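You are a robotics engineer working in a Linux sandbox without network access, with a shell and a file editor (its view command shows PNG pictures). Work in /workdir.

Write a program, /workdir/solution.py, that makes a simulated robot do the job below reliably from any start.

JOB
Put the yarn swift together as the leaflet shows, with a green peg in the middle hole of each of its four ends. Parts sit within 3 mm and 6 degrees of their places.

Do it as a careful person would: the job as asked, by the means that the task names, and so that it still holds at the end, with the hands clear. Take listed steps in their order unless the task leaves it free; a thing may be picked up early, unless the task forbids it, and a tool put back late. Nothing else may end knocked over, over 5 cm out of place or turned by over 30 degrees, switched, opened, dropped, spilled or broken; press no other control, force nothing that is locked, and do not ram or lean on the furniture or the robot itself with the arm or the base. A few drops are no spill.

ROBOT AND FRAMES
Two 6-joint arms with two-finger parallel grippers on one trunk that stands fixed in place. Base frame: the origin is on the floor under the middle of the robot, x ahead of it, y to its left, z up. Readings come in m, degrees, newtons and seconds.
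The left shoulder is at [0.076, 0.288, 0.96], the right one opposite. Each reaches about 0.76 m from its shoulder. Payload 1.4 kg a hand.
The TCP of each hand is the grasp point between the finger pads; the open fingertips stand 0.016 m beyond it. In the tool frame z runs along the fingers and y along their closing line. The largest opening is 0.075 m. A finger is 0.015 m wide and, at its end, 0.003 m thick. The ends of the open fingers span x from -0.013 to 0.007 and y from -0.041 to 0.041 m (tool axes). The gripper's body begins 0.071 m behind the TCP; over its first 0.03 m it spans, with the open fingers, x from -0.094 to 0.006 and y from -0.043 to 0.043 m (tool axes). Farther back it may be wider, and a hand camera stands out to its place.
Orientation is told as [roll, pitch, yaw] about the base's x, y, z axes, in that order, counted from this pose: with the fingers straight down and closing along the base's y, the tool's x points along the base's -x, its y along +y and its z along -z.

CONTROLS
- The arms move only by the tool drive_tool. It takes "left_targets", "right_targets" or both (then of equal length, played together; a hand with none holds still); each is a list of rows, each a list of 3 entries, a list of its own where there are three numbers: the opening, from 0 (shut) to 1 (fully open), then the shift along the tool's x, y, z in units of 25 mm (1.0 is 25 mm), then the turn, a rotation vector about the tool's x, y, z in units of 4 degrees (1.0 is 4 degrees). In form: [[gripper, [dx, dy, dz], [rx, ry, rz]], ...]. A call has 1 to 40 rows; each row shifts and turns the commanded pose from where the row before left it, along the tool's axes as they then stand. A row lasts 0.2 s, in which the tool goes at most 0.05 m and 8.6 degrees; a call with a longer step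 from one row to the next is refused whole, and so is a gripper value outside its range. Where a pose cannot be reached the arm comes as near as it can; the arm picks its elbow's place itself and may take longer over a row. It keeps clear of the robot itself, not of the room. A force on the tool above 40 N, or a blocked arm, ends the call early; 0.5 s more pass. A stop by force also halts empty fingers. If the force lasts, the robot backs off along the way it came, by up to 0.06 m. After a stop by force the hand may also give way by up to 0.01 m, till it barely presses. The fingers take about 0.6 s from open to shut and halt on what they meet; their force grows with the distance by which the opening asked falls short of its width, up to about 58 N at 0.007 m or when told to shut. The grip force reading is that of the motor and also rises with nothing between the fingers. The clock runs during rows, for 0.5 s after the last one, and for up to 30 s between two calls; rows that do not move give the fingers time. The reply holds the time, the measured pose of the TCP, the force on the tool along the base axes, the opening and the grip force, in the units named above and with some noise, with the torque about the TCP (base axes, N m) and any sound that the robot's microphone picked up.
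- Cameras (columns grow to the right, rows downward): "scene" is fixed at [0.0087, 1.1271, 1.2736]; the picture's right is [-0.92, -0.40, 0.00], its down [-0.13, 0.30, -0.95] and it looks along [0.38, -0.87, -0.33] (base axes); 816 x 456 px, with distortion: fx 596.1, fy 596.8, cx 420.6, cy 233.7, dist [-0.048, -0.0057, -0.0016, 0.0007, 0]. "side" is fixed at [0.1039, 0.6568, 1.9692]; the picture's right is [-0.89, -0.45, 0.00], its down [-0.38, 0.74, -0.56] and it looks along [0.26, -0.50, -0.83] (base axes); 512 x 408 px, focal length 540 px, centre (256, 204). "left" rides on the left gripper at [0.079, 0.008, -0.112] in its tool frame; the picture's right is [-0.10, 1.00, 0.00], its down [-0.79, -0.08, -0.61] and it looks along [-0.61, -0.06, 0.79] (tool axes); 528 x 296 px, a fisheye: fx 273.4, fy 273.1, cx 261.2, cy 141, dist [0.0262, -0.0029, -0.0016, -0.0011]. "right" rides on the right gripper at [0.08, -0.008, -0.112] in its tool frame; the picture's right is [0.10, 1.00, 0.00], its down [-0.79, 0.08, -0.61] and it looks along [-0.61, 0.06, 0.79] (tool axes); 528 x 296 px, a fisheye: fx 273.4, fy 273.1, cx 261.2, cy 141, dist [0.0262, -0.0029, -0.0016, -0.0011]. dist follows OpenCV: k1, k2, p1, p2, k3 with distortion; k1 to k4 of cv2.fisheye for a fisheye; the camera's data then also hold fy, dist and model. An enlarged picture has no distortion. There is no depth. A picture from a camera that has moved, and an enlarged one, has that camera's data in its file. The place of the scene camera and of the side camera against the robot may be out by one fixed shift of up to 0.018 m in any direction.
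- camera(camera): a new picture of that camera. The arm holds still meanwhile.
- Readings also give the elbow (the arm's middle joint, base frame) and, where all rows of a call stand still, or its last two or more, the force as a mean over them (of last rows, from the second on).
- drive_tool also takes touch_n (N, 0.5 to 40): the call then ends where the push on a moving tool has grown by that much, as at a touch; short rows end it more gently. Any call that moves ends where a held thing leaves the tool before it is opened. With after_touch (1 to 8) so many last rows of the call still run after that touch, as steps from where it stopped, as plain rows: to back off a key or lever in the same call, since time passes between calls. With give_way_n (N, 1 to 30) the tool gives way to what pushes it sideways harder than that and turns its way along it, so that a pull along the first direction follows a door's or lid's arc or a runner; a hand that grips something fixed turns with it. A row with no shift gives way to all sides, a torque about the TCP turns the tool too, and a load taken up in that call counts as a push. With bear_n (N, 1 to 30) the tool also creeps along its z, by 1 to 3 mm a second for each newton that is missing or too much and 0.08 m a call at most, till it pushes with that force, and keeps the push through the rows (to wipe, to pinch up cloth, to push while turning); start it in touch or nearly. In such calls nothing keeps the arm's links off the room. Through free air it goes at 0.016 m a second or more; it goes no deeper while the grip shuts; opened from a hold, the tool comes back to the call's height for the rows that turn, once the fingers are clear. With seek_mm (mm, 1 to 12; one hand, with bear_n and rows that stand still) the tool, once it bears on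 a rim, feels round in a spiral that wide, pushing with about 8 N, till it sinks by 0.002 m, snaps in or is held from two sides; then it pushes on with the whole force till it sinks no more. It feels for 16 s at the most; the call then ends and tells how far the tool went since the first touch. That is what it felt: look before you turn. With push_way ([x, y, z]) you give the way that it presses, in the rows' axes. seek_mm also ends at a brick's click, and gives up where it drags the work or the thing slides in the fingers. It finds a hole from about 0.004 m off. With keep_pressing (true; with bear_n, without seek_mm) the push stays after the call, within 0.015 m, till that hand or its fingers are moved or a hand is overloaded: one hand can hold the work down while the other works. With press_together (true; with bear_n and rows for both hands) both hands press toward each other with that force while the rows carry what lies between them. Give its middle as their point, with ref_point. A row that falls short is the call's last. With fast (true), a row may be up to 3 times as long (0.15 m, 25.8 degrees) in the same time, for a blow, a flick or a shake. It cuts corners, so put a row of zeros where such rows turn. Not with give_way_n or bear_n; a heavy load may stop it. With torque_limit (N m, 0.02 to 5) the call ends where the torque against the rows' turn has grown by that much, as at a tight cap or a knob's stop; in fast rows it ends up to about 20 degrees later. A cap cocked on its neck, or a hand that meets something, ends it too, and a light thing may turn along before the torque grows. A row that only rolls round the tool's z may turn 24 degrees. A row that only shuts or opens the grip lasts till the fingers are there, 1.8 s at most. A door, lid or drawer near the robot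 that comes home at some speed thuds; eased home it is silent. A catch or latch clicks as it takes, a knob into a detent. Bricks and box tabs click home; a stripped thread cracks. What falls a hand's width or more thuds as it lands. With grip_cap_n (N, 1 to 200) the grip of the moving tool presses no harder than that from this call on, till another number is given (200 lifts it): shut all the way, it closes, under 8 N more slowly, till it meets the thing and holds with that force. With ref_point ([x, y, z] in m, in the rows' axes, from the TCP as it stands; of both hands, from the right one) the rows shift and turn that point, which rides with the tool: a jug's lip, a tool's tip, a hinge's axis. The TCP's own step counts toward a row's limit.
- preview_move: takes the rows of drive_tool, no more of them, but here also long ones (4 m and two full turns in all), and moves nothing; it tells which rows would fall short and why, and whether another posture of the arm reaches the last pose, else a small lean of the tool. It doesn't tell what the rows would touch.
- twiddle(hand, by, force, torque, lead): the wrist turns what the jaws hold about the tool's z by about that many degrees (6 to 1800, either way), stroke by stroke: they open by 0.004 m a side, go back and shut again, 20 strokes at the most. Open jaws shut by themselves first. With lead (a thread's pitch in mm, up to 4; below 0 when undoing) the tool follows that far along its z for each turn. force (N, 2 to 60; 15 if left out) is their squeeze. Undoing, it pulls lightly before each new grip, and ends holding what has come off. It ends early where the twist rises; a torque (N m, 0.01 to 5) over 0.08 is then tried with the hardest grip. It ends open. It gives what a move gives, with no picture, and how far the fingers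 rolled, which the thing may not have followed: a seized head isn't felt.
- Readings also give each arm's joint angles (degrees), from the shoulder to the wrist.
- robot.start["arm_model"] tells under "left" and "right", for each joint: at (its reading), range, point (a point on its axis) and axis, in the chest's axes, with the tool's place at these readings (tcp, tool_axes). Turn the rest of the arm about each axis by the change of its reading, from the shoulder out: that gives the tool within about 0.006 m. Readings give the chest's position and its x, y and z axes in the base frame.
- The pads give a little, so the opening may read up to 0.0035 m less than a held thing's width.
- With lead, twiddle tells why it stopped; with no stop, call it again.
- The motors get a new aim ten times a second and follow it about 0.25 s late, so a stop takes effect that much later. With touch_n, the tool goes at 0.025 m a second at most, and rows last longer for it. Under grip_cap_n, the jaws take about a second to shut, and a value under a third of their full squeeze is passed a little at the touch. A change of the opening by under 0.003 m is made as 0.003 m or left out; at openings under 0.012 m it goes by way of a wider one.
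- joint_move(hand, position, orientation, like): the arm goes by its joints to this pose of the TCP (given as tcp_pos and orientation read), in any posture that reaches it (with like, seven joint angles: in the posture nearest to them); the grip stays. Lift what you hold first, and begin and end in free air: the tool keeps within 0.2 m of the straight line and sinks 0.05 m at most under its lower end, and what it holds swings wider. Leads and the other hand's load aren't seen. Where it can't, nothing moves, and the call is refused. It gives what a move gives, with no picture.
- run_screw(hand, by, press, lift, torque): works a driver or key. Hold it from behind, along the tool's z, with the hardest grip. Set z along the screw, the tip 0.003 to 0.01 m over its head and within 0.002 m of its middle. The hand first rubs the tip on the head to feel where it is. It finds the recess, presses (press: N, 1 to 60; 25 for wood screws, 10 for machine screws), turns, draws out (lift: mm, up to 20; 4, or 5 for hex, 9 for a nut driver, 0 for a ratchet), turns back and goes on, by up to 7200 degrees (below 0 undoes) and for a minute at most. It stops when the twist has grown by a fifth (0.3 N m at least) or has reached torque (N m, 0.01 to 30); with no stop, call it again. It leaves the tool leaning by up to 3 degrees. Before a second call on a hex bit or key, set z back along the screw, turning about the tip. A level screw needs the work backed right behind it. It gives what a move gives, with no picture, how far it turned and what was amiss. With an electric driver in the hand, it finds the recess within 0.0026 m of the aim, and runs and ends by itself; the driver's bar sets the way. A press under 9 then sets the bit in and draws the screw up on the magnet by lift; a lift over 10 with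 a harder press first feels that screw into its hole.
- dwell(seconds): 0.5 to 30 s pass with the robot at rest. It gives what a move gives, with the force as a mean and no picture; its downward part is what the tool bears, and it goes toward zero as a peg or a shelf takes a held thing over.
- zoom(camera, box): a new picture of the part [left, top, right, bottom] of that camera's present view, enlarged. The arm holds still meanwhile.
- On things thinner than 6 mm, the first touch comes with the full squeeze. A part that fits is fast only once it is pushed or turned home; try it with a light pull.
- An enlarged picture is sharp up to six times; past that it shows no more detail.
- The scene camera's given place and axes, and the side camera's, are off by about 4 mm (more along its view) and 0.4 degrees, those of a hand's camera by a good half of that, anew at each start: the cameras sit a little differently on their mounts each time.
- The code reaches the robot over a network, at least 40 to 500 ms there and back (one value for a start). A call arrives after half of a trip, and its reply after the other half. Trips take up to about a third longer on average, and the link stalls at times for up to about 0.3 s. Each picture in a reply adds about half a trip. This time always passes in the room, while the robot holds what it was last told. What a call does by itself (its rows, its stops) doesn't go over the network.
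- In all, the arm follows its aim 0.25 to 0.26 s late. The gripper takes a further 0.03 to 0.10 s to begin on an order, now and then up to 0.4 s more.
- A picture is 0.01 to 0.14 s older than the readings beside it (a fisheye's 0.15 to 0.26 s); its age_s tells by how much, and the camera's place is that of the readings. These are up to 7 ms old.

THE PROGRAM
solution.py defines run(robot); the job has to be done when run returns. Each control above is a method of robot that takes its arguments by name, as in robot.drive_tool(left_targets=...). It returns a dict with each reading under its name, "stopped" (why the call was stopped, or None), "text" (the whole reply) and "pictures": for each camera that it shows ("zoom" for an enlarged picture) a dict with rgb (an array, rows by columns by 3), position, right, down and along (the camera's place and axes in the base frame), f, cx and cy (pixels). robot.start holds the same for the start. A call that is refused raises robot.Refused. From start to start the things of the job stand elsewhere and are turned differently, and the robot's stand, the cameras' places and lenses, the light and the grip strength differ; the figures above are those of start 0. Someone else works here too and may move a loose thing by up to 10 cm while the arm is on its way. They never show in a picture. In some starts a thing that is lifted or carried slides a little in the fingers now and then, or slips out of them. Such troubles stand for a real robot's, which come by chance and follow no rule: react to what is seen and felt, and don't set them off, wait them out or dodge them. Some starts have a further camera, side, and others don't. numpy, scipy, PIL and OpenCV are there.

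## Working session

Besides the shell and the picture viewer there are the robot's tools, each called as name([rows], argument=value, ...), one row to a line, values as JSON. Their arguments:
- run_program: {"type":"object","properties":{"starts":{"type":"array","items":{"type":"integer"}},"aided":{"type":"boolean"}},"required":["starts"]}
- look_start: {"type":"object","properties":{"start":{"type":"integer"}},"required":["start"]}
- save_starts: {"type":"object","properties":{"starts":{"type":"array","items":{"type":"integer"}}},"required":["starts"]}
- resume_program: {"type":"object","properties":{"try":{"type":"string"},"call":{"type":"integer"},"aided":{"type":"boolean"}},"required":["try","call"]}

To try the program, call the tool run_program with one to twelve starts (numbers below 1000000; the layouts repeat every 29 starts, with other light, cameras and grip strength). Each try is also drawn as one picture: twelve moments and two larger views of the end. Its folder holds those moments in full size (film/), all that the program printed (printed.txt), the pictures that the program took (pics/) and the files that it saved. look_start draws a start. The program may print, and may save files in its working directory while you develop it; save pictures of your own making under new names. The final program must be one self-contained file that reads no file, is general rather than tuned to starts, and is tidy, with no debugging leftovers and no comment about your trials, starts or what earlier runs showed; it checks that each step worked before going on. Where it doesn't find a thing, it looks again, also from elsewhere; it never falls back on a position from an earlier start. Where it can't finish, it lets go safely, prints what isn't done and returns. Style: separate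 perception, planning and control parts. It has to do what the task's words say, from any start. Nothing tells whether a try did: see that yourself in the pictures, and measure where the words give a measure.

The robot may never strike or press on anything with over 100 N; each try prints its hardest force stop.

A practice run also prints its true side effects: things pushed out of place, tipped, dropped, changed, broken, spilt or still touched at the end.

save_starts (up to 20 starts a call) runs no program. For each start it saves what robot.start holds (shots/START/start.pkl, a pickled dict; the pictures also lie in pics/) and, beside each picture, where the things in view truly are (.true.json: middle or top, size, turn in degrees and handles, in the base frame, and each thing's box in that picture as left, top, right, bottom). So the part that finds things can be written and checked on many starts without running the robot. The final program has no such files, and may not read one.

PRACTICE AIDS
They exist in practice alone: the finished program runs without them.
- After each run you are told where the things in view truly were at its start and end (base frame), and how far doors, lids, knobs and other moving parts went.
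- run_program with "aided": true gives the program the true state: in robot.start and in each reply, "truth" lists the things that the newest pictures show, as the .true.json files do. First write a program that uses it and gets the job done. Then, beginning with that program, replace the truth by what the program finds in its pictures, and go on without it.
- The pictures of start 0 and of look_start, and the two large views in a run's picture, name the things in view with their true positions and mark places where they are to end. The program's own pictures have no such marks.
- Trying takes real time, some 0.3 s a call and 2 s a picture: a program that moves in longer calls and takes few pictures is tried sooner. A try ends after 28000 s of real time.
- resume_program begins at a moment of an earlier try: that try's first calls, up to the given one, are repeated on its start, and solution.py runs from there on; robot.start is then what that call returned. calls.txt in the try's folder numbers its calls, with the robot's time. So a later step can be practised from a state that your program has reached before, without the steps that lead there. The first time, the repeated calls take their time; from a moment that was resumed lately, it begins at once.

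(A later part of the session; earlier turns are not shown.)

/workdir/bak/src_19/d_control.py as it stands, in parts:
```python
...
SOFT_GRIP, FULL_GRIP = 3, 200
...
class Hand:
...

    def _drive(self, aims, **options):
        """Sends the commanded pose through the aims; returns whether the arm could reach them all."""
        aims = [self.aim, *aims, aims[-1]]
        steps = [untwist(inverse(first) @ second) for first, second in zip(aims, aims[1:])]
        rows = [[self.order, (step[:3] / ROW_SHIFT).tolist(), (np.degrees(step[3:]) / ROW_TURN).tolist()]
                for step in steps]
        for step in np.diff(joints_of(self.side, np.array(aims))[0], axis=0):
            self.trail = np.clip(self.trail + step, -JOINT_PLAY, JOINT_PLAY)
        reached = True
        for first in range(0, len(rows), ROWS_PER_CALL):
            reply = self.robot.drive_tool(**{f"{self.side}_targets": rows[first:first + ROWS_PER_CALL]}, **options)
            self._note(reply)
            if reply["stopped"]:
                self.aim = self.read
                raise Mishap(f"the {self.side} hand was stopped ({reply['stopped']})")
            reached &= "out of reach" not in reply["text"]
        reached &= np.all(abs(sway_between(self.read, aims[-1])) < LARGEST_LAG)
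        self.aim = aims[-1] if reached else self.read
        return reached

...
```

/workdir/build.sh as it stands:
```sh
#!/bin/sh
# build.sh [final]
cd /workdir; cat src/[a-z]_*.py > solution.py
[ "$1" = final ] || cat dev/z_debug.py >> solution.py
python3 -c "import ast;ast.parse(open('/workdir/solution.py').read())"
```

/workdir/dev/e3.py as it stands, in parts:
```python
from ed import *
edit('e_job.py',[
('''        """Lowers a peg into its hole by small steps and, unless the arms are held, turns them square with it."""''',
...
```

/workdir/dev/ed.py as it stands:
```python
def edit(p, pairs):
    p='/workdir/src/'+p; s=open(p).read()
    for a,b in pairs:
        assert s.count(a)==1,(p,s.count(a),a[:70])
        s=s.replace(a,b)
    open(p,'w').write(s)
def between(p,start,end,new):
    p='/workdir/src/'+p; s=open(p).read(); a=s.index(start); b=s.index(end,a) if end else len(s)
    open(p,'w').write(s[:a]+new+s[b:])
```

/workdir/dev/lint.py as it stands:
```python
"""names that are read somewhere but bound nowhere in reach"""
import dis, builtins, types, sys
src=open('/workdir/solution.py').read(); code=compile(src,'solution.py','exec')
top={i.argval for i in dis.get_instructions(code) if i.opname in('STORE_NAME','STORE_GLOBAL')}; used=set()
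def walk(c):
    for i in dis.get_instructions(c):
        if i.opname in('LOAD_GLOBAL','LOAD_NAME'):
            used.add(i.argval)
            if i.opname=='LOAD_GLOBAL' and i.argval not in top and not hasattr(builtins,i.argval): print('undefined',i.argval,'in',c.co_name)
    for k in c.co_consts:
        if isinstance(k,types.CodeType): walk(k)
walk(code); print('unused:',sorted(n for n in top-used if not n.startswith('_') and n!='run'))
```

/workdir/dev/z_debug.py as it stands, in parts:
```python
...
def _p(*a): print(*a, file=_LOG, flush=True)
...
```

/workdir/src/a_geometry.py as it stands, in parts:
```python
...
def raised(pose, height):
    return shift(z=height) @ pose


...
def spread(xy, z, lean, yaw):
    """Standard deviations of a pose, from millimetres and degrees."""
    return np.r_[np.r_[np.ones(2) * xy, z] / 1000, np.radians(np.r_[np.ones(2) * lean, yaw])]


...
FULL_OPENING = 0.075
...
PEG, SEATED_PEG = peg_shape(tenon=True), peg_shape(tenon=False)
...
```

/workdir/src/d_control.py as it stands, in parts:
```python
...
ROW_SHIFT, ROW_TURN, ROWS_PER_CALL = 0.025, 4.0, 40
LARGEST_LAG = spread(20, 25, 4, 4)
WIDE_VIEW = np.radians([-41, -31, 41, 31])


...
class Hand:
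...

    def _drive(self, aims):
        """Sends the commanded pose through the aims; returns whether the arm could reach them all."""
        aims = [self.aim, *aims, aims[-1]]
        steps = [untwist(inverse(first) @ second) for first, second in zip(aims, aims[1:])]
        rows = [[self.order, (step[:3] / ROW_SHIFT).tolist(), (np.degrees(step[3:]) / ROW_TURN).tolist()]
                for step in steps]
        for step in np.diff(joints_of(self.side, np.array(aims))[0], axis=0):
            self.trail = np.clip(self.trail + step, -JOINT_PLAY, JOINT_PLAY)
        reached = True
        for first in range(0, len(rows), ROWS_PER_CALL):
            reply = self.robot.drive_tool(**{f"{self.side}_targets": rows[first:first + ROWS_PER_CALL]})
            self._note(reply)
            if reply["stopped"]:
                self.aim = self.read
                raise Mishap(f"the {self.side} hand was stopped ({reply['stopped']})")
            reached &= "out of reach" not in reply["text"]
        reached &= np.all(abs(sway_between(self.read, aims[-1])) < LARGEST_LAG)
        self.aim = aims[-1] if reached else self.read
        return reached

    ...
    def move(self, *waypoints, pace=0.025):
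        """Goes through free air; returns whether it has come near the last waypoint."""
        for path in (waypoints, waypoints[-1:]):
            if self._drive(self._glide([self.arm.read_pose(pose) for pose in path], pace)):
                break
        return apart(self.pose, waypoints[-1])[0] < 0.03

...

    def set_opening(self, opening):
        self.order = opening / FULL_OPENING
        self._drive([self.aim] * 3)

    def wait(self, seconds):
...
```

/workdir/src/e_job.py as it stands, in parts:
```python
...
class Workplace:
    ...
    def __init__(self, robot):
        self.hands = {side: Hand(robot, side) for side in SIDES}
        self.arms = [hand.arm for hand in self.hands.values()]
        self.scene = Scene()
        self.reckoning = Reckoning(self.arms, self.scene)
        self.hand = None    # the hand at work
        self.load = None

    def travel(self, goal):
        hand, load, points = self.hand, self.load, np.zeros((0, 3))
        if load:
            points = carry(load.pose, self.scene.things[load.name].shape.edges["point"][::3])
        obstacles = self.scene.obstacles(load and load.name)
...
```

```bash
cd /workdir; python3 - <<'E'
import sys; sys.path.insert(0,'dev')
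from ed import *
edit('d_control.py',[
("LARGEST_LAG = spread(20, 25, 4, 4)\n","LARGEST_LAG = spread(20, 25, 4, 4)\nFULL_GRIP, FADING_GRIP = 200, (15, 6, 2.5, 1)   # newtons\n"),
("    def _drive(self, aims):\n","    def _drive(self, aims, **options):\n"),
("""rows[first:first + ROWS_PER_CALL]})""","""rows[first:first + ROWS_PER_CALL]}, **options)"""),
("""    def set_opening(self, opening):
        self.order = opening / FULL_OPENING
        self._drive([self.aim] * 3)
""","""    def set_opening(self, opening, force=FULL_GRIP):
        self.order = opening / FULL_OPENING
        self._drive([self.aim] * 3, grip_cap_n=force)

    def loosen(self):
        \"\"\"Lets the grip fade, so that a part that binds can right itself and settle between the fingers.\"\"\"
        with contextlib.suppress(Mishap):
            for force in FADING_GRIP:
                self.set_opening(0.0, force)
            self.set_opening(self.opening + 0.003, force)
"""),
])
edit('e_job.py',[
("""        self.load = None
        hand.set_opening(grip.opening)
        hand.move(raised(hand.pose, grip.depth + 0.04), pace=0.012)
""","""        self.load = None
        if shape is PEG:
            hand.loosen()
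        hand.set_opening(grip.opening)
        hand.move(raised(hand.pose, grip.depth + 0.04), pace=0.012)
"""),
])
E
./build.sh; python3 dev/lint.py; grep -n "set_opening\|_drive" dev/z_debug.py; cat src/a_geometry.py
```

```text
unused: []
95:_wrap(Hand, "set_opening", after=lambda self, out, o: _p(f"     jaw {o*1000:.0f} -> {self.opening*1000:.1f}"))
"""Builds the yarn swift: base, cross foot, bearing disc, two arms, four pegs.

Every part is located by fitting its edge model to a hand camera's picture. The part in
the hand and the place where it belongs are measured in the same picture, so the arm's own
errors drop out. Lengths are in metres, angles in degrees unless a name says otherwise.
"""
import contextlib
import copy
import functools
import itertools
from dataclasses import dataclass, field, replace

import cv2
import numpy as np
from scipy.linalg import block_diag
from scipy.spatial.distance import cdist
from scipy.spatial.transform import Rotation

# ======================================================================================
# Geometry
# ======================================================================================

UP = np.array([0.0, 0.0, 1.0])
FINGERS_DOWN = np.diag([-1.0, 1.0, -1.0])


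def rigid(rotation=np.eye(3), position=(0.0, 0.0, 0.0)):
    pose = np.eye(4)
    pose[:3, :3], pose[:3, 3] = rotation, position
    return pose


def inverse(pose):
    return np.linalg.inv(pose)


def carry(pose, points):
    """The points, given in the pose's frame, in the frame that the pose is given in."""
    return np.asarray(points, float) @ pose[:3, :3].T + pose[:3, 3]


def shift(x=0.0, y=0.0, z=0.0):
    return rigid(position=(x, y, z))


def turn(axis, degrees):
    vector = np.zeros(3)
    vector["xyz".index(axis)] = np.radians(degrees)
    return rigid(cv2.Rodrigues(vector)[0])


def twist(vector):
    """The pose made of a shift (first three entries) and a rotation vector in radians."""
    return rigid(cv2.Rodrigues(np.asarray(vector[3:], float))[0], vector[:3])


def untwist(pose):
    return np.r_[pose[:3, 3], Rotation.from_matrix(pose[:3, :3]).as_rotvec()]


def swayed(pivot, vector):
    """The motion that shifts the pivot and turns about it, along the room's axes."""
    return shift(*pivot) @ twist(vector) @ shift(*-pivot)


def sway_between(first, second):
    return np.r_[second[:3, 3] - first[:3, 3], untwist(second @ inverse(first))[3:]]


def level(x, y, z, yaw=0.0):
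    return shift(x, y, z) @ turn("z", yaw)


def raised(pose, height):
    return shift(z=height) @ pose


def pointing(tilt):
    """A tool frame whose fingers lean from straight down toward +x by tilt."""
    return turn("y", -tilt) @ rigid(FINGERS_DOWN)


def yaw_of(pose):
    return np.degrees(np.arctan2(pose[1, 0], pose[0, 0]))


def lean_of(pose):
    """The angle between the pose's z axis and the vertical, either way up."""
    return np.degrees(np.arccos(min(1.0, abs(pose[2, 2]))))


def wrap(angle, period=360.0):
    return (angle + period / 2) % period - period / 2


def unit(vectors):
    vectors = np.asarray(vectors, float)
    return vectors / (np.linalg.norm(vectors, axis=-1, keepdims=True) + 1e-12)


def apart(first, second):
    """Distance and angle between two poses."""
    step = untwist(inverse(first) @ second)
    return np.linalg.norm(step[:3]), np.degrees(np.linalg.norm(step[3:]))


def spread(xy, z, lean, yaw):
    """Standard deviations of a pose, from millimetres and degrees."""
    return np.r_[np.r_[np.ones(2) * xy, z] / 1000, np.radians(np.r_[np.ones(2) * lean, yaw])]


# ======================================================================================
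# The robot
# ======================================================================================

ARM_ROOT = {"left": np.array([0.06, 0.3, 0.96]), "right": np.array([0.06, -0.3, 0.96])}
SHOULDER_OUT, UPPER_ARM, FOREARM, WRIST_DROP = 0.02, 0.264, (0.245, 0.06), 0.074
TCP_FROM_WRIST = np.array([-0.044, 0.0, -0.1662])
CAMERA_PLACE = np.array([0.079, 0.0, -0.112])   # in the tool frame
JOINT_RANGE = np.array([[-140, 140], [-48, 118], [16, 175], [-88, 88], [-88, 88], [-118, 118]])
JOINT_STIFFNESS = np.array([160, 160, 160, 30, 30, 30])     # newton metres a radian
JOINT_PLAY = np.array([0.08, 0.33, 0.13, 0.1, 0.12, 0.06])  # by which friction makes a joint trail its aim
LEAST_SLACK = 0.005     # an arm that is any nearer to being stretched strays far from its readings
FULL_OPENING = 0.075


def links(side, joints):
    """The poses of forearm, wrist and tool at these joint angles: swing, shoulder, elbow, pitch, roll, twist."""
    swing, shoulder, elbow, pitch, roll, spin = joints
    forearm = (level(*ARM_ROOT[side], swing) @ shift(SHOULDER_OUT) @ turn("y", shoulder)
               @ shift(z=UPPER_ARM) @ turn("y", elbow - 90))
    wrist = forearm @ shift(FOREARM[0], 0, FOREARM[1]) @ turn("y", pitch - 90) @ shift(z=-WRIST_DROP)
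    return forearm, wrist, wrist @ turn("x", roll) @ turn("z", spin) @ rigid(FINGERS_DOWN, TCP_FROM_WRIST)


def forward(side, joints):
    return links(side, joints)[-1]


def joints_of(side, poses, least_slack=0.0):
    """Joint angles for one or many tool poses, and the slack: how far each is from a stretched arm."""
    hand = poses[..., :3, :3] @ FINGERS_DOWN
    wrist = poses[..., :3, 3] - hand @ TCP_FROM_WRIST - ARM_ROOT[side]
    swing = np.arctan2(wrist[..., 1], wrist[..., 0])
    c, s = np.cos(swing), np.sin(swing)
    outward = c[..., None] * hand[..., 0, :] + s[..., None] * hand[..., 1, :]
    across = c[..., None] * hand[..., 1, :] - s[..., None] * hand[..., 0, :]
    slope = np.arctan2(outward[..., 2], hand[..., 2, 2])
    roll = np.arcsin(np.clip(-across[..., 2], -1, 1))
    spin = np.arctan2(across[..., 0], across[..., 1])
    out = np.hypot(wrist[..., 0], wrist[..., 1]) - SHOULDER_OUT + WRIST_DROP * np.sin(slope)
    up = wrist[..., 2] + WRIST_DROP * np.cos(slope)
    forearm = np.hypot(*FOREARM)
    slack = UPPER_ARM + forearm - np.hypot(out, up)
    span = UPPER_ARM + forearm - np.maximum(slack, least_slack)
    bend = np.arccos(np.clip((span**2 - UPPER_ARM**2 - forearm**2) / (2 * UPPER_ARM * forearm), -1, 1))
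    shoulder = np.arctan2(out, up) - np.arctan2(forearm * np.sin(bend), UPPER_ARM + forearm * np.cos(bend))
    elbow = bend + np.arctan2(FOREARM[1], FOREARM[0])
    joints = np.stack([swing, shoulder, elbow, np.pi + slope - shoulder - elbow, roll, spin], axis=-1)
    return np.degrees(joints), slack


# Balls that enclose the forearm, the wrist and the hand, in their frames: x, y, z and radius in millimetres.
ARM_BALLS = [[(0, 0, 60, 88), (90, 0, 65, 50), (165, 0, 68, 42), (250, 0, 60, 52)],
             [(0, 0, 14, 40), (73, 0, 9, 42)],
             [(-44, 0, -140, 40), (-70, 40, -85, 35), (-70, -40, -85, 35), (-5, 0, -15, 45), (75, 0, -115, 25)]]


def arm_balls(side, poses):
    """Centres and radii of balls that enclose an arm with its tool at each of these poses."""
    return np.concatenate([np.c_[carry(link, balls[:, :3]), balls[:, 3]]
                           for joints in joints_of(side, poses)[0]
                           for link, balls in zip(links(side, joints), (np.array(part) / 1000 for part in ARM_BALLS))])


def balls_gap(first, second):
    return (cdist(first[:, :3], second[:, :3]) - first[:, 3:] - second[:, 3]).min()


class ArmModel:
    """An arm's kinematics and its errors (degrees and millimetres), as far as its camera has revealed them.

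    Joint offsets and shifts of tool and base last; a small sway of the tool comes and goes with the posture.
    """
    OFFSETS, TOOL, BASE, SWAY = slice(0, 6), slice(6, 9), slice(9, 12), slice(12, 18)

    def __init__(self, side):
        self.side, self.errors = side, np.zeros(18)

    def _parts(self, errors):
        sway = twist(errors[self.SWAY] * spread(1, 1, 1, 1))
        displacement = sway[:3, 3] + errors[self.BASE] / 1000
        return errors[self.OFFSETS], shift(*errors[self.TOOL] / 1000), sway[:3, :3], displacement

    def true_pose(self, read, change=0.0):
        offsets, tool, rotation, displacement = self._parts(self.errors + change)
        pose = forward(self.side, joints_of(self.side, read)[0] + offsets) @ tool
        return rigid(rotation @ pose[:3, :3], pose[:3, 3] + displacement)

    def read_joints(self, poses):
        offsets, tool, rotation, displacement = self._parts(self.errors)
        poses = np.array(poses)
        poses[..., :3, :3], poses[..., :3, 3] = rotation.T @ poses[..., :3, :3], poses[..., :3, 3] - displacement
        joints, slack = joints_of(self.side, poses @ inverse(tool))
        return joints - offsets, slack

    def read_pose(self, pose):
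        """The reading at which the tool comes nearest to the pose, with the arm not quite stretched."""
        read = forward(self.side, self.read_joints(pose)[0])
        return forward(self.side, joints_of(self.side, read, LEAST_SLACK)[0])

    def joint_errors(self, read):
        """By how much the true joint angles differ from their readings at this pose."""
        return joints_of(self.side, self.true_pose(read))[0] - joints_of(self.side, read)[0]

    def margin(self, poses):
        """The room left at each pose, true or as read: degrees to a joint's stop, or millimetres of stretch."""
        joints, slack = (np.array(both) for both in zip(self.read_joints(poses), joints_of(self.side, poses)))
        room = np.minimum(joints - JOINT_RANGE[:, 0], JOINT_RANGE[:, 1] - joints)
        return np.minimum(room.min(axis=-1), 1000 * slack).min(axis=0)

    def sensitivity(self, read):
        """How the tool's true pose changes with each of the errors."""
        pose, steps = self.true_pose(read), np.eye(len(self.errors))
        return np.array([sway_between(pose, self.true_pose(read, 0.01 * step)) / 0.01 for step in steps]).T


# A finger's cross-sections along the tool's z: (z, rear x, front x, thickness).
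FINGER_SECTIONS = [(0.016, -0.013, 0.005, 0.003), (0.0, -0.022, 0.006, 0.007),
                   (-0.02, -0.036, 0.006, 0.014), (-0.058, -0.08, 0.006, 0.029),
                   (-0.075, -0.094, 0.006, 0.029)]
PALM = ((-0.094, -0.048, -0.2), (0.006, 0.048, -0.064))


def corners(low, high):
    return np.array(list(itertools.product(*zip(low, high))), float)


def gripper_hulls(opening):
    """Convex pieces of the gripper in the tool frame, each as its corner points."""
    hulls = [corners(*PALM)]
    for sign in (-1, 1):
        rings = [[(x, sign * (opening / 2 + y), z) for x in (rear, front) for y in (0, thick)]
                 for z, rear, front, thick in FINGER_SECTIONS]
        hulls += [np.array(a + b) for a, b in zip(rings, rings[1:])]
    return hulls


def gripper_points(opening):
    """Points on the fingers, and on the palm, wrist and camera, in the tool frame."""
    z, rear, front, thick = np.array(FINGER_SECTIONS[::-1]).T
    fingers = [(x, sign * (opening / 2 + y), height)
               for height in np.arange(0.016, -0.07, -0.006) for sign in (-1, 1)
               for x in np.linspace(np.interp(height, z, rear), np.interp(height, z, front), 5)
               for y in (0, np.interp(height, z, thick))]
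    palm = itertools.product(np.linspace(-0.094, 0.006, 7), np.linspace(-0.048, 0.048, 7),
                             np.linspace(-0.27, -0.064, 10))
    camera = itertools.product(np.linspace(0.02, 0.096, 6), (-0.022, 0, 0.022), (-0.128, -0.112, -0.096))
    return np.array(fingers), np.array(list(palm) + list(camera))


# ======================================================================================
# The parts
# ======================================================================================

TABLE = 0.74
BAR_WIDTH, BAR_HEIGHT, NOTCH_WIDTH, NOTCH_BEVEL = 0.034, 0.018, 0.0346, 0.0015
FOOT_LENGTH, ARM_LENGTH = 0.24, 0.32
BORE_RADIUS, HOLE_RADIUS, HOLE_OFFSETS = 0.0053, 0.005, (0.07, 0.105, 0.14)
PIN_RADIUS, PIN_TOP, PIN_BEVEL = 0.005, 0.051, 0.002
DISC_RADIUS, DISC_HEIGHT, DISC_BEVEL = 0.024, 0.012, 0.001
PEG_RADIUS, PEG_LENGTH, TENON_RADIUS, TENON_LENGTH = 0.0079, 0.085, 0.0048, 0.017
BOARD_SIZE, RAIL_TOP, SOCKET_TOP = (0.33, 0.25, 0.006), 0.014, 0.024

WOOD, DARK, GREEN, SHADED, WHITE, SLATE, STEEL = range(7)
EDGE = np.dtype([("point", float, 3), ("tangent", float, 3), ("face", float, 3),
                 ("other_face", float, 3), ("colour", int), ("hole", bool), ("kind", int)])


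def edge_samples(points, tangents, face, other_face, colour, hole=False):
    """Points along an edge between two faces; edges between like faces are of one kind."""
    samples = np.zeros(len(points), EDGE)
    for name, value in zip(EDGE.names, (points, tangents, face, other_face, colour, hole)):
        samples[name] = value
    samples["kind"] = hash((colour, *np.round(np.r_[samples["face"][0], samples["other_face"][0]], 2)))
    return samples


def straight_edge(start, end, face, other_face, colour, spacing=0.002):
    start, run = np.asarray(start, float), np.subtract(end, start)
    count = max(1, round(np.linalg.norm(run) / spacing))
    shares = (np.arange(count)[:, None] + 0.5) / count
    return edge_samples(start + shares * run, unit(run), face, other_face, colour)


def round_edge(centre, radius, face, other_face, colour, hole=False):
    """A circle about z; each of its two faces is given as (radial, axial) normal."""
    count = int(np.clip(radius / (0.00015 if colour in (GREEN, SHADED) else 0.00025), 20, 72))
    angles = (np.arange(count) + 0.5) * 2 * np.pi / count
    radial = np.c_[np.cos(angles), np.sin(angles), 0 * angles]
    normals = [unit(out * radial + up * UP) for out, up in (face, other_face)]
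    return edge_samples(centre + radius * radial, np.cross(UP, radial), *normals, colour, hole)


def hole_rims(x, radius, bottom, top, colour):
    return [round_edge((x, 0, z), radius, (0, way), (-1, 0), colour, hole=True)
            for z, way in ((bottom, -1), (top, 1))]


@dataclass(eq=False)
class Shape:
    """Sharp edges, and the solids (boxes, and cylinders about z) that a part is made of."""
    colour: int
    edges: np.ndarray
    boxes: list = field(default_factory=list)        # (low corner, high corner)
    cylinders: list = field(default_factory=list)    # (radius, bottom, top, colour)

    def bounds(self):
        return self.edges["point"].min(axis=0), self.edges["point"].max(axis=0)

    def outline(self, eye):
        """The edges, with the lines at which the cylinders curve out of sight."""
        pieces, distance = [self.edges], np.hypot(eye[0], eye[1])
        toward = unit([eye[0], eye[1], 0.0])
        for (radius, bottom, top, colour), sign in itertools.product(self.cylinders, (-1, 1)):
            if distance > radius:
                share = radius / distance
                out = share * toward + sign * np.sqrt(1 - share**2) * np.cross(UP, toward)
                pieces.append(straight_edge(radius * out + bottom * UP, radius * out + top * UP,
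                                            unit(out + 0.2 * toward), unit(out - 0.2 * toward),
                                            colour, spacing=0.001))
        return np.concatenate(pieces)

    def distance(self, points):
        """How far each point is from the part; below zero inside it."""
        gaps = [np.maximum(low - points, points - high) for low, high in self.boxes]
        gaps += [np.c_[np.hypot(points[:, 0], points[:, 1]) - radius,
                       np.maximum(bottom - points[:, 2], points[:, 2] - top)]
                 for radius, bottom, top, _ in self.cylinders]
        return np.min([np.linalg.norm(np.maximum(gap, 0), axis=1) + np.minimum(gap.max(axis=1), 0)
                       for gap in gaps], axis=0)

    def hides(self, points, eye):
        """Whether the sight line from each point to the eye passes through the part."""
        rays = eye - points
        rays[abs(rays) < 1e-9] = 1e-9
        hidden = np.zeros(len(points), bool)
        for low, high in self.boxes:
            a, b = (low - points) / rays, (high - points) / rays
            enter, leave = np.minimum(a, b).max(axis=1), np.maximum(a, b).min(axis=1)
            hidden |= (leave > np.maximum(enter, 0)) & (enter < 1)
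        for radius, bottom, top, _ in self.cylinders:
            square = (rays[:, :2]**2).sum(axis=1)
            middle = -(points[:, :2] * rays[:, :2]).sum(axis=1) / square
            half = middle**2 - ((points[:, :2]**2).sum(axis=1) - radius**2) / square
            root = np.sqrt(np.maximum(half, 0))
            a, b = (bottom - points[:, 2]) / rays[:, 2], (top - points[:, 2]) / rays[:, 2]
            enter = np.maximum(middle - root, np.minimum(a, b))
            leave = np.minimum(middle + root, np.maximum(a, b))
            hidden |= (half > 0) & (leave > np.maximum(enter, 0)) & (enter < 1)
        return hidden


def bar_shape(length, colour, notch_up, holes=(), pin=False):
    """A bar along x with a half-lap notch; the origin is the middle of the notch's floor."""
    w, h, n, b = BAR_WIDTH / 2, BAR_HEIGHT / 2, NOTCH_WIDTH / 2, NOTCH_BEVEL
    way, end = (1 if notch_up else -1), length / 2
    half = [(end, -h), (end, h), (n + b, h), (n, h - b), (n, 0)]
    profile = np.array([(x, 0, way * z) for x, z in half + [(-x, z) for x, z in half[::-1]]])
    runs = np.roll(profile, -1, axis=0) - profile
    normals = way * unit(np.cross((0, 1, 0), runs))
    edges, side = [], np.array([0, w, 0])
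    for i, (point, run, normal) in enumerate(zip(profile, runs, normals)):
        edges += [straight_edge(point + s * side, point + run + s * side, normal, (0, s, 0), colour)
                  for s in (-1, 1)]
        if point[2] != 0:
            edges.append(straight_edge(point - side, point + side, normals[i - 1], normal, colour))
    for x in holes:
        edges += hole_rims(x, HOLE_RADIUS, -h, h, colour) + hole_rims(-x, HOLE_RADIUS, -h, h, colour)
    cylinders = []
    if pin:
        cylinders = [(PIN_RADIUS, 0.0, PIN_TOP - PIN_BEVEL, STEEL)]
        edges += [round_edge((0, 0, PIN_TOP - PIN_BEVEL), PIN_RADIUS, (1, 1), (1, 0), STEEL),
                  round_edge((0, 0, PIN_TOP), PIN_RADIUS - PIN_BEVEL, (0, 1), (1, 1), STEEL)]
    else:
        edges += hole_rims(0.0, BORE_RADIUS, *sorted((0.0, -way * h)), colour)
    blocks = [(-end, end, -h, 0), (n + b, end, 0, h), (-end, -n - b, 0, h),
              (n, n + b, 0, h - b), (-n - b, -n, 0, h - b)]
    boxes = [(np.array([x0, -w, min(way * z0, way * z1)]), np.array([x1, w, max(way * z0, way * z1)]))
             for x0, x1, z0, z1 in blocks]
    return Shape(colour, np.concatenate(edges), boxes, cylinders)


def disc_shape():
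    """The bearing disc about z; the origin is its middle."""
    h, b, edges = DISC_HEIGHT / 2, DISC_BEVEL, []
    for way in (-1, 1):
        edges += [round_edge((0, 0, way * h), DISC_RADIUS - b, (0, way), (1, way), WHITE),
                  round_edge((0, 0, way * (h - b)), DISC_RADIUS, (1, way), (1, 0), WHITE),
                  round_edge((0, 0, way * (h - b)), BORE_RADIUS, (0, way), (-1, 0), WHITE, hole=True)]
    return Shape(WHITE, np.concatenate(edges), cylinders=[(DISC_RADIUS, b - h, h - b, WHITE)])


def peg_shape(tenon):
    """A peg along z; the origin is the middle of its shoulder, with the tenon below."""
    b, tip, top = 0.001, 0.0015, SHADED if tenon else GREEN     # a peg in the hand has its top in the shade
    edges = [round_edge((0, 0, PEG_LENGTH), PEG_RADIUS - b, (0, 1), (1, 1), top),
             round_edge((0, 0, PEG_LENGTH - b), PEG_RADIUS, (1, 1), (1, 0), top),
             round_edge((0, 0, 0), PEG_RADIUS, (0, -1), (1, 0), GREEN)]
    cylinders = [(PEG_RADIUS, 0.0, PEG_LENGTH - b, GREEN)]
    if tenon:
        edges += [round_edge((0, 0, tip - TENON_LENGTH), TENON_RADIUS, (1, -1), (1, 0), WOOD),
                  round_edge((0, 0, -TENON_LENGTH), TENON_RADIUS - tip, (0, -1), (1, -1), WOOD)]
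        cylinders.append((TENON_RADIUS, tip - TENON_LENGTH, 0.0, WOOD))
    return Shape(GREEN, np.concatenate(edges), cylinders=cylinders)


def board_shape():
    """The slate-coloured top of a parts board; the origin is its middle."""
    x, y = BOARD_SIZE[0] / 2, BOARD_SIZE[1] / 2
    ring = np.array([(x, y, 0), (-x, y, 0), (-x, -y, 0), (x, -y, 0)])
    edges = [straight_edge(a, b, UP, unit(0.1 * unit(a + b) - UP), SLATE, spacing=0.005)
             for a, b in zip(ring, np.roll(ring, -1, axis=0))]
    return Shape(SLATE, np.concatenate(edges), [(np.array([-x, -y, -BOARD_SIZE[2]]), np.array([x, y, -0.001]))])


BASE = bar_shape(FOOT_LENGTH, DARK, True, pin=True)
FOOT = bar_shape(FOOT_LENGTH, DARK, False)
LOWER_ARM = bar_shape(ARM_LENGTH, WOOD, True, HOLE_OFFSETS)
UPPER_ARM_BAR = bar_shape(ARM_LENGTH, WOOD, False, HOLE_OFFSETS)
DISC, BOARD = disc_shape(), board_shape()
PEG, SEATED_PEG = peg_shape(tenon=True), peg_shape(tenon=False)
LYING = turn("y", 90)   # lays a peg on its side, with its top toward +x
SOCKET = Shape(SLATE, SEATED_PEG.edges, cylinders=[(0.01, BOARD_SIZE[2] - SOCKET_TOP, 0.0, SLATE)])
SNAG = Shape(SLATE, SEATED_PEG.edges, [np.array([(-0.004,) * 3, (0.004,) * 3])])
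HAND = Shape(SLATE, SEATED_PEG.edges, [np.array(box) for box in (
    PALM, ((0.0, -0.022, -0.128), (0.096, 0.022, -0.096)), ((-0.04, -0.02, -0.064), (0.006, 0.02, 0.016)))])
PEGS_SWEEP = Shape(GREEN, SEATED_PEG.edges, cylinders=[(HOLE_OFFSETS[1] + PEG_RADIUS, 0.0, PEG_LENGTH, GREEN)])
```

```bash
cd /workdir; python3 - <<'E'
import sys; sys.path.insert(0,'dev')
from ed import *
edit('d_control.py',[("self.set_opening(self.opening + 0.003, force)","self.set_opening(self.opening + 0.003, FADING_GRIP[-1])")])
s=open('dev/z_debug.py').read()
s=s.replace('after=lambda self, out, o: _p(f"     jaw {o*1000:.0f} -> {self.opening*1000:.1f}")','after=lambda self, out, o, f=200: _p(f"     jaw {o*1000:.0f}/{f} -> {self.opening*1000:.1f}")')
open('dev/z_debug.py','w').write(s)
E
./build.sh; python3 dev/lint.py; sed -n 1,60p dev/z_debug.py; sed -n 90,100p dev/z_debug.py
```

```text
unused: []


# ---- development tracing (not part of the final program)
import pickle as _pickle, time as _time, traceback as _tb, io as _io, base64 as _b64, zlib as _zl
_LOG = open("trace.txt", "w")
_REC, _LOOKS = [], {}
_STATE = dict(call=0, t=0.0, last={})
def _p(*a): print(*a, file=_LOG, flush=True)
def _f(v, n=1): return "[" + " ".join(f"{x:.{n}f}" for x in np.ravel(v)) + "]"
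def _d(a, b):
    e = untwist(inverse(a) @ b); return _f(e[:3] * 1000) + _f(np.degrees(e[3:]))
class _Robot:
    def __init__(self, robot): self._r, self.start, self.Refused = robot, robot.start, robot.Refused
    def __getattr__(self, name):
        def call(**kw):
            r = getattr(self._r, name)(**kw)
            _STATE["call"] += 1; _STATE["t"] = r.get("time_s", _STATE["t"]); _STATE["last"] = r
            keep = {k: v for k, v in r.items() if k not in ("pictures", "text", "arm_model")}
            keep["pictures"] = {c: {k: v for k, v in p.items() if k != "rgb"} for c, p in (r.get("pictures") or {}).items()}
            _REC.append((name, kw, keep))
            for line in r.get("text", "").splitlines():
                if "sound" in line or "heard" in line or "stopped" in line or "short" in line: _p("   !!", _STATE["call"], line[:200])
            return r
        return call
def _dumps(obj):
    names = {id(v): k for k, v in globals().items() if isinstance(v, Shape) or isinstance(v, type) and v.__module__ == Shape.__module__}
    class P(_pickle.Pickler):
        def persistent_id(s, o): return "robot" if isinstance(o, _Robot) else names.get(id(o))
    f = _io.BytesIO(); P(f, 4).dump(obj); return _zl.compress(f.getvalue())
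def _loads(blob, robot):
    class U(_pickle.Unpickler):
        def persistent_load(s, k): return robot if k == "robot" else globals()[k]
    return U(_io.BytesIO(_zl.decompress(blob))).load()
def _wrap(cls, name, before=None, after=None):
    inner = getattr(cls, name)
    def outer(self, *a, **k):
        if before: before(self, *a, **k)
        out = inner(self, *a, **k)
        if after: after(self, out, *a, **k)
        return out
    setattr(cls, name, outer)
_SHORT = {"one board": "B1", "other board": "B2", "base": "ba", "cross foot": "ft", "lower arm": "lo", "upper arm": "up", "disc": "di",
          "first peg": "p1", "second peg": "p2", "third peg": "p3", "fourth peg": "p4"}
_TRUE = {"base": "swift base", "cross foot": "dark cross foot", "disc": "bearing disc", "lower arm": "swift arm", "upper arm": "swift arm"}
def _off(name, item):
    c = [t["centre"][:2] for t in _STATE["last"].get("truth") or [] if t["name"].endswith(_TRUE.get(name) or ("yarn peg" if "peg" in name else "board"))]
    return min((item.place[:2] - np.array(x) for x in c), key=np.linalg.norm) * 1000 if c else None
def _mis(self, step):
    m = Misfit.of(self.scene.things[step.name], self.seat(step))
    return f"h{1000 * m.height:.1f} m{_f(1000 * (turn('z', 180 - yaw_of(self.hand.pose))[:2, :2] @ m.miss))} l{m.lean:.1f} t{m.twist:.1f}"
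def _looked(self, seen, *a, **k):
    th, step = self.scene.things, _STATE.get("step")
    if self.load and step and self.load.name != step.name: step = _STATE.get("steps", {}).get(self.load.name, step)
    s = " ".join(f"{_SHORT.get(n, n)}{min(99, th[n].support * 100):.0f}" for n in th if n in seen)
    offs = [o for o in (_off(n, th[n]) for n in seen) if o is not None]
    if offs: s += " W" + _f(np.median(offs, axis=0), 0)
    if step and step.name in seen and self.scene.swift is not None:
        if self.load or k.get("unsure"): s += " " + _mis(self, step)
        if self.load and step.name in PEGS: s += f" above{1000 * Misfit.of(th[step.name], self.level_seat(step)).height:.1f}"
        if self.load and apart(self.load.pose, inverse(self.load.plan.grip.tool))[1] > 2.5: s += " hand" + _d(inverse(self.load.plan.grip.tool), self.load.pose)
    _p("    sound_out", _f(1000 * np.median(touches, axis=0)), "droop", _f(1000 * out[1]), _d(step.place, out[0].place))
_wrap(Builder, "sound_out", after=_sounded)
_wrap(Hand, "stir", after=lambda self, out, r: _p(f"    stir {1000 * r:.1f}"))
_wrap(Hand, "press", after=lambda self, out, point, force: _p(f"    press {force:.0f}"))
_wrap(Hand, "nudge", after=lambda self, out, *a, **k: _p(f"     nudge err{_f((self.pose - a[0])[:3, 3] * 1000)} lag{_f(self.lag[:3] * 1000)} F{_f(_STATE['last'][self.side + '_force'], 0)} w{self.opening*1000:.1f}"))
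_wrap(Hand, "set_opening", after=lambda self, out, o, f=200: _p(f"     jaw {o*1000:.0f}/{f} -> {self.opening*1000:.1f}"))
def print(*a, _print=print, **k):
    _print(*a, **k)
    if "file" not in k: _p("SAID", *a)
_run, _RESUME = run, None
def run(robot):
```

```bash
cd /workdir; for f in runs/0[5-7]*/printed.txt; do if grep -q "slipped\|Not finished" $f; then echo "$f: $(grep -v '^ \|^jaw\|^dwell' $f | cut -c1-70 | uniq -c | head -8 | tr '\n' '|' | tr -s ' ')"; fi; done | cut -c1-420
```

```text
runs/050_start101/printed.txt:  4 Trying again: the swift is not where it was.| 8 Trying again: the second peg cannot be made out between the fingers.| 1 Not finished: the second peg does not sit in its place.|
runs/050_start103/printed.txt:  1 Trying again: the hand did not get to the disc.| 11 Trying again: the hand did not get to the fourth peg.| 1 Not finished: the fourth peg does not sit in its place.|
runs/050_start87/printed.txt:  4 Trying again: the swift is not where it was.| 1 Trying again: the fourth peg would not go in.| 1 Trying again: the fourth peg cannot be made out between the fingers.| 6 Trying again: the fourth peg would not go in.| 1 Not finished: the fourth peg does not sit in its place.|
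runs/050_start92/printed.txt:  4 Trying again: the swift is not where it was.| 1 Not finished: the third peg is out of reach.|
runs/055_start125/printed.txt:  1 Trying again: the right hand was stopped (stopped in row 18 (right han| 1 Not finished: the right hand was stopped (stopped in row 3 (right hand| 1 The hands are not parked: the right hand was stopped (stopped in row 1|
runs/055_start133/printed.txt:  1 Trying again: the swift is not where it was.| 1 Trying again: the fourth peg is not where it was.| 1 Not finished: could not find the fourth peg. Not in place: fourth peg.|
runs/056_start130/printed.txt:  1 Trying again: the second peg would not go in.| 4 Trying again: the swift is not where it was.| 1 Not finished: the third peg is out of reach. Not in place: third peg.|
runs/059_start158/printed.txt:  1 Trying again: the swift is not where it was.| 1 Not finished: the fourth peg is out of reach. Not in place: third peg,|
runs/059_start159/printed.txt:  1 Not finished: could not find the fourth peg. Not in place: first peg, |
runs/059_start174/printed.txt:  1 Not finished: could not find the cross foot. Not in place: base, cross|
runs/067_start218/printed.txt:  1 Trying again: the left hand was stopped (stopped in row 5 (left hand):| 1 Not finished: could not find the upper arm. Not in place: upper arm, f|
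runs/067_start219/printed.txt:  14 Trying again: the hand did not get to the disc.| 1 Not finished: the disc does not sit in its place. Not in place: lower |
runs/069_start24/printed.txt:  1 Not finished: the lower arm is out of reach. Not in place: lower arm, |
runs/071_start48/printed.txt:  1 Trying again: the swift is not where it was.| 11 Trying again: the hand did not get to the third peg.| 1 Not finished: the third peg does not sit in its place. Not in place: f|
runs/071_start54/printed.txt:  1 Not finished: the fourth peg is out of reach. Not in place: fourth peg|
runs/072_start54/printed.txt:  1 Trying again: the fourth peg is not where it was.| 1 Trying again: the hand did not get to the fourth peg.| 4 Trying again: the second peg is not where it was.| 1 Trying again: the hand did not get to the third peg.| 1 Not finished: the third peg is out of reach. Not in place: third peg.|
```

```bash
cd /workdir; grep -H "was stopped\|slipped" runs/0[4-7]*/printed.txt | cut -c1-230 | sed 's/runs\///; s/\/printed.txt//' | uniq | head -40
```

```text
040_start14:Trying again: the right hand was stopped (stopped in row 5 (right hand): the held thing left the tool; the commanded pose is now the measured one).
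040_start34:Trying again: the left hand was stopped (stopped in row 1 (left hand): the held thing left the tool; the commanded pose is now the measured one).
040_start35:The hands are not parked: the left hand was stopped (stopped in row 6 (left hand): the arm was blocked; the commanded pose is now the measured one).
040_start42:Trying again: the left hand was stopped (stopped in row 7 (left hand): the held thing left the tool; the commanded pose is now the measured one).
041_start41:Trying again: the right hand was stopped (stopped in row 7 (right hand): the held thing left the tool; the commanded pose is now the measured one).
045_start58:Trying again: the left hand was stopped (stopped in row 6 (left hand): the held thing left the tool; the commanded pose is now the measured one).
045_start66:Trying again: the left hand was stopped (stopped in row 13 (left hand): the held thing left the tool; the commanded pose is now the measured one).
046_start74:Trying again: the right hand was stopped (stopped in row 11 (right hand): the held thing left the tool; the commanded pose is now the measured one).
049_start65:Trying again: the left hand was stopped (stopped in row 7 (left hand): the force on the tool passed its limit at 40 N (the readings are from after the stop); the commanded pose is now the measured one)
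049_start89:Trying again: the left hand was stopped (stopped in row 12 (left hand): the held thing left the tool; the commanded pose is now the measured one).
049_start95:Trying again: the left hand was stopped (stopped in row 7 (left hand): the held thing left the tool; the commanded pose is now the measured one).
050_start104:Trying again: the left hand was stopped (stopped in row 13 (left hand): the held thing left the tool; the commanded pose is now the measured one).
055_start125:Trying again: the right hand was stopped (stopped in row 18 (right hand): the arm was blocked (hand on something outside); the commanded pose is now the measured one).
055_start125:Not finished: the right hand was stopped (stopped in row 3 (right hand): the arm was blocked (hand on something outside); the commanded pose is now the measured one). Not in place: lower arm, upper ar
055_start125:The hands are not parked: the right hand was stopped (stopped in row 1 (right hand): the force on the tool passed its limit at 40 N (the readings are from after the stop); the commanded pose is now th
055_start129:Trying again: the left hand was stopped (stopped in row 5 (left hand): the held thing left the tool; the commanded pose is now the measured one).
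055_start145:Trying again: the left hand was stopped (stopped in row 7 (left hand): the held thing left the tool; the commanded pose is now the measured one).
059_start156:Trying again: the left hand was stopped (stopped in row 10 (left hand): the held thing left the tool; the commanded pose is now the measured one).
059_start176:Trying again: the left hand was stopped (stopped in row 7 (left hand): the held thing left the tool; the commanded pose is now the measured one).
060_start180:Trying again: the left hand was stopped (stopped in row 11 (left hand): the held thing left the tool; the commanded pose is now the measured one).
060_start180:Trying again: the left hand was stopped (stopped in row 8 (left hand): the held thing left the tool; the commanded pose is now the measured one).
065_start192:Trying again: the left hand was stopped (stopped in row 9 (left hand): the held thing left the tool; the commanded pose is now the measured one).
065_start192:Trying again: the left hand was stopped (stopped in row 8 (left hand): the held thing left the tool; the commanded pose is now the measured one).
065_start203:Trying again: the left hand was stopped (stopped in row 7 (left hand): the held thing left the tool; the commanded pose is now the measured one).
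067_start212:Trying again: the left hand was stopped (stopped in row 9 (left hand): the held thing left the tool; the commanded pose is now the measured one).
067_start218:Trying again: the left hand was stopped (stopped in row 5 (left hand): the held thing left the tool; the commanded pose is now the measured one).
071_start49:Trying again: the left hand was stopped (stopped in row 7 (left hand): the held thing left the tool; the commanded pose is now the measured one).
071_start57:Trying again: the left hand was stopped (stopped in row 4 (left hand): the held thing left the tool; the commanded pose is now the measured one).
071_start82:Trying again: the left hand was stopped (stopped in row 7 (left hand): the held thing left the tool; the commanded pose is now the measured one).
072_start81:Trying again: the left hand was stopped (stopped in row 6 (left hand): the held thing left the tool; the commanded pose is now the measured one).
072_start81:Trying again: the left hand was stopped (stopped in row 7 (left hand): the held thing left the tool; the commanded pose is now the measured one).
```

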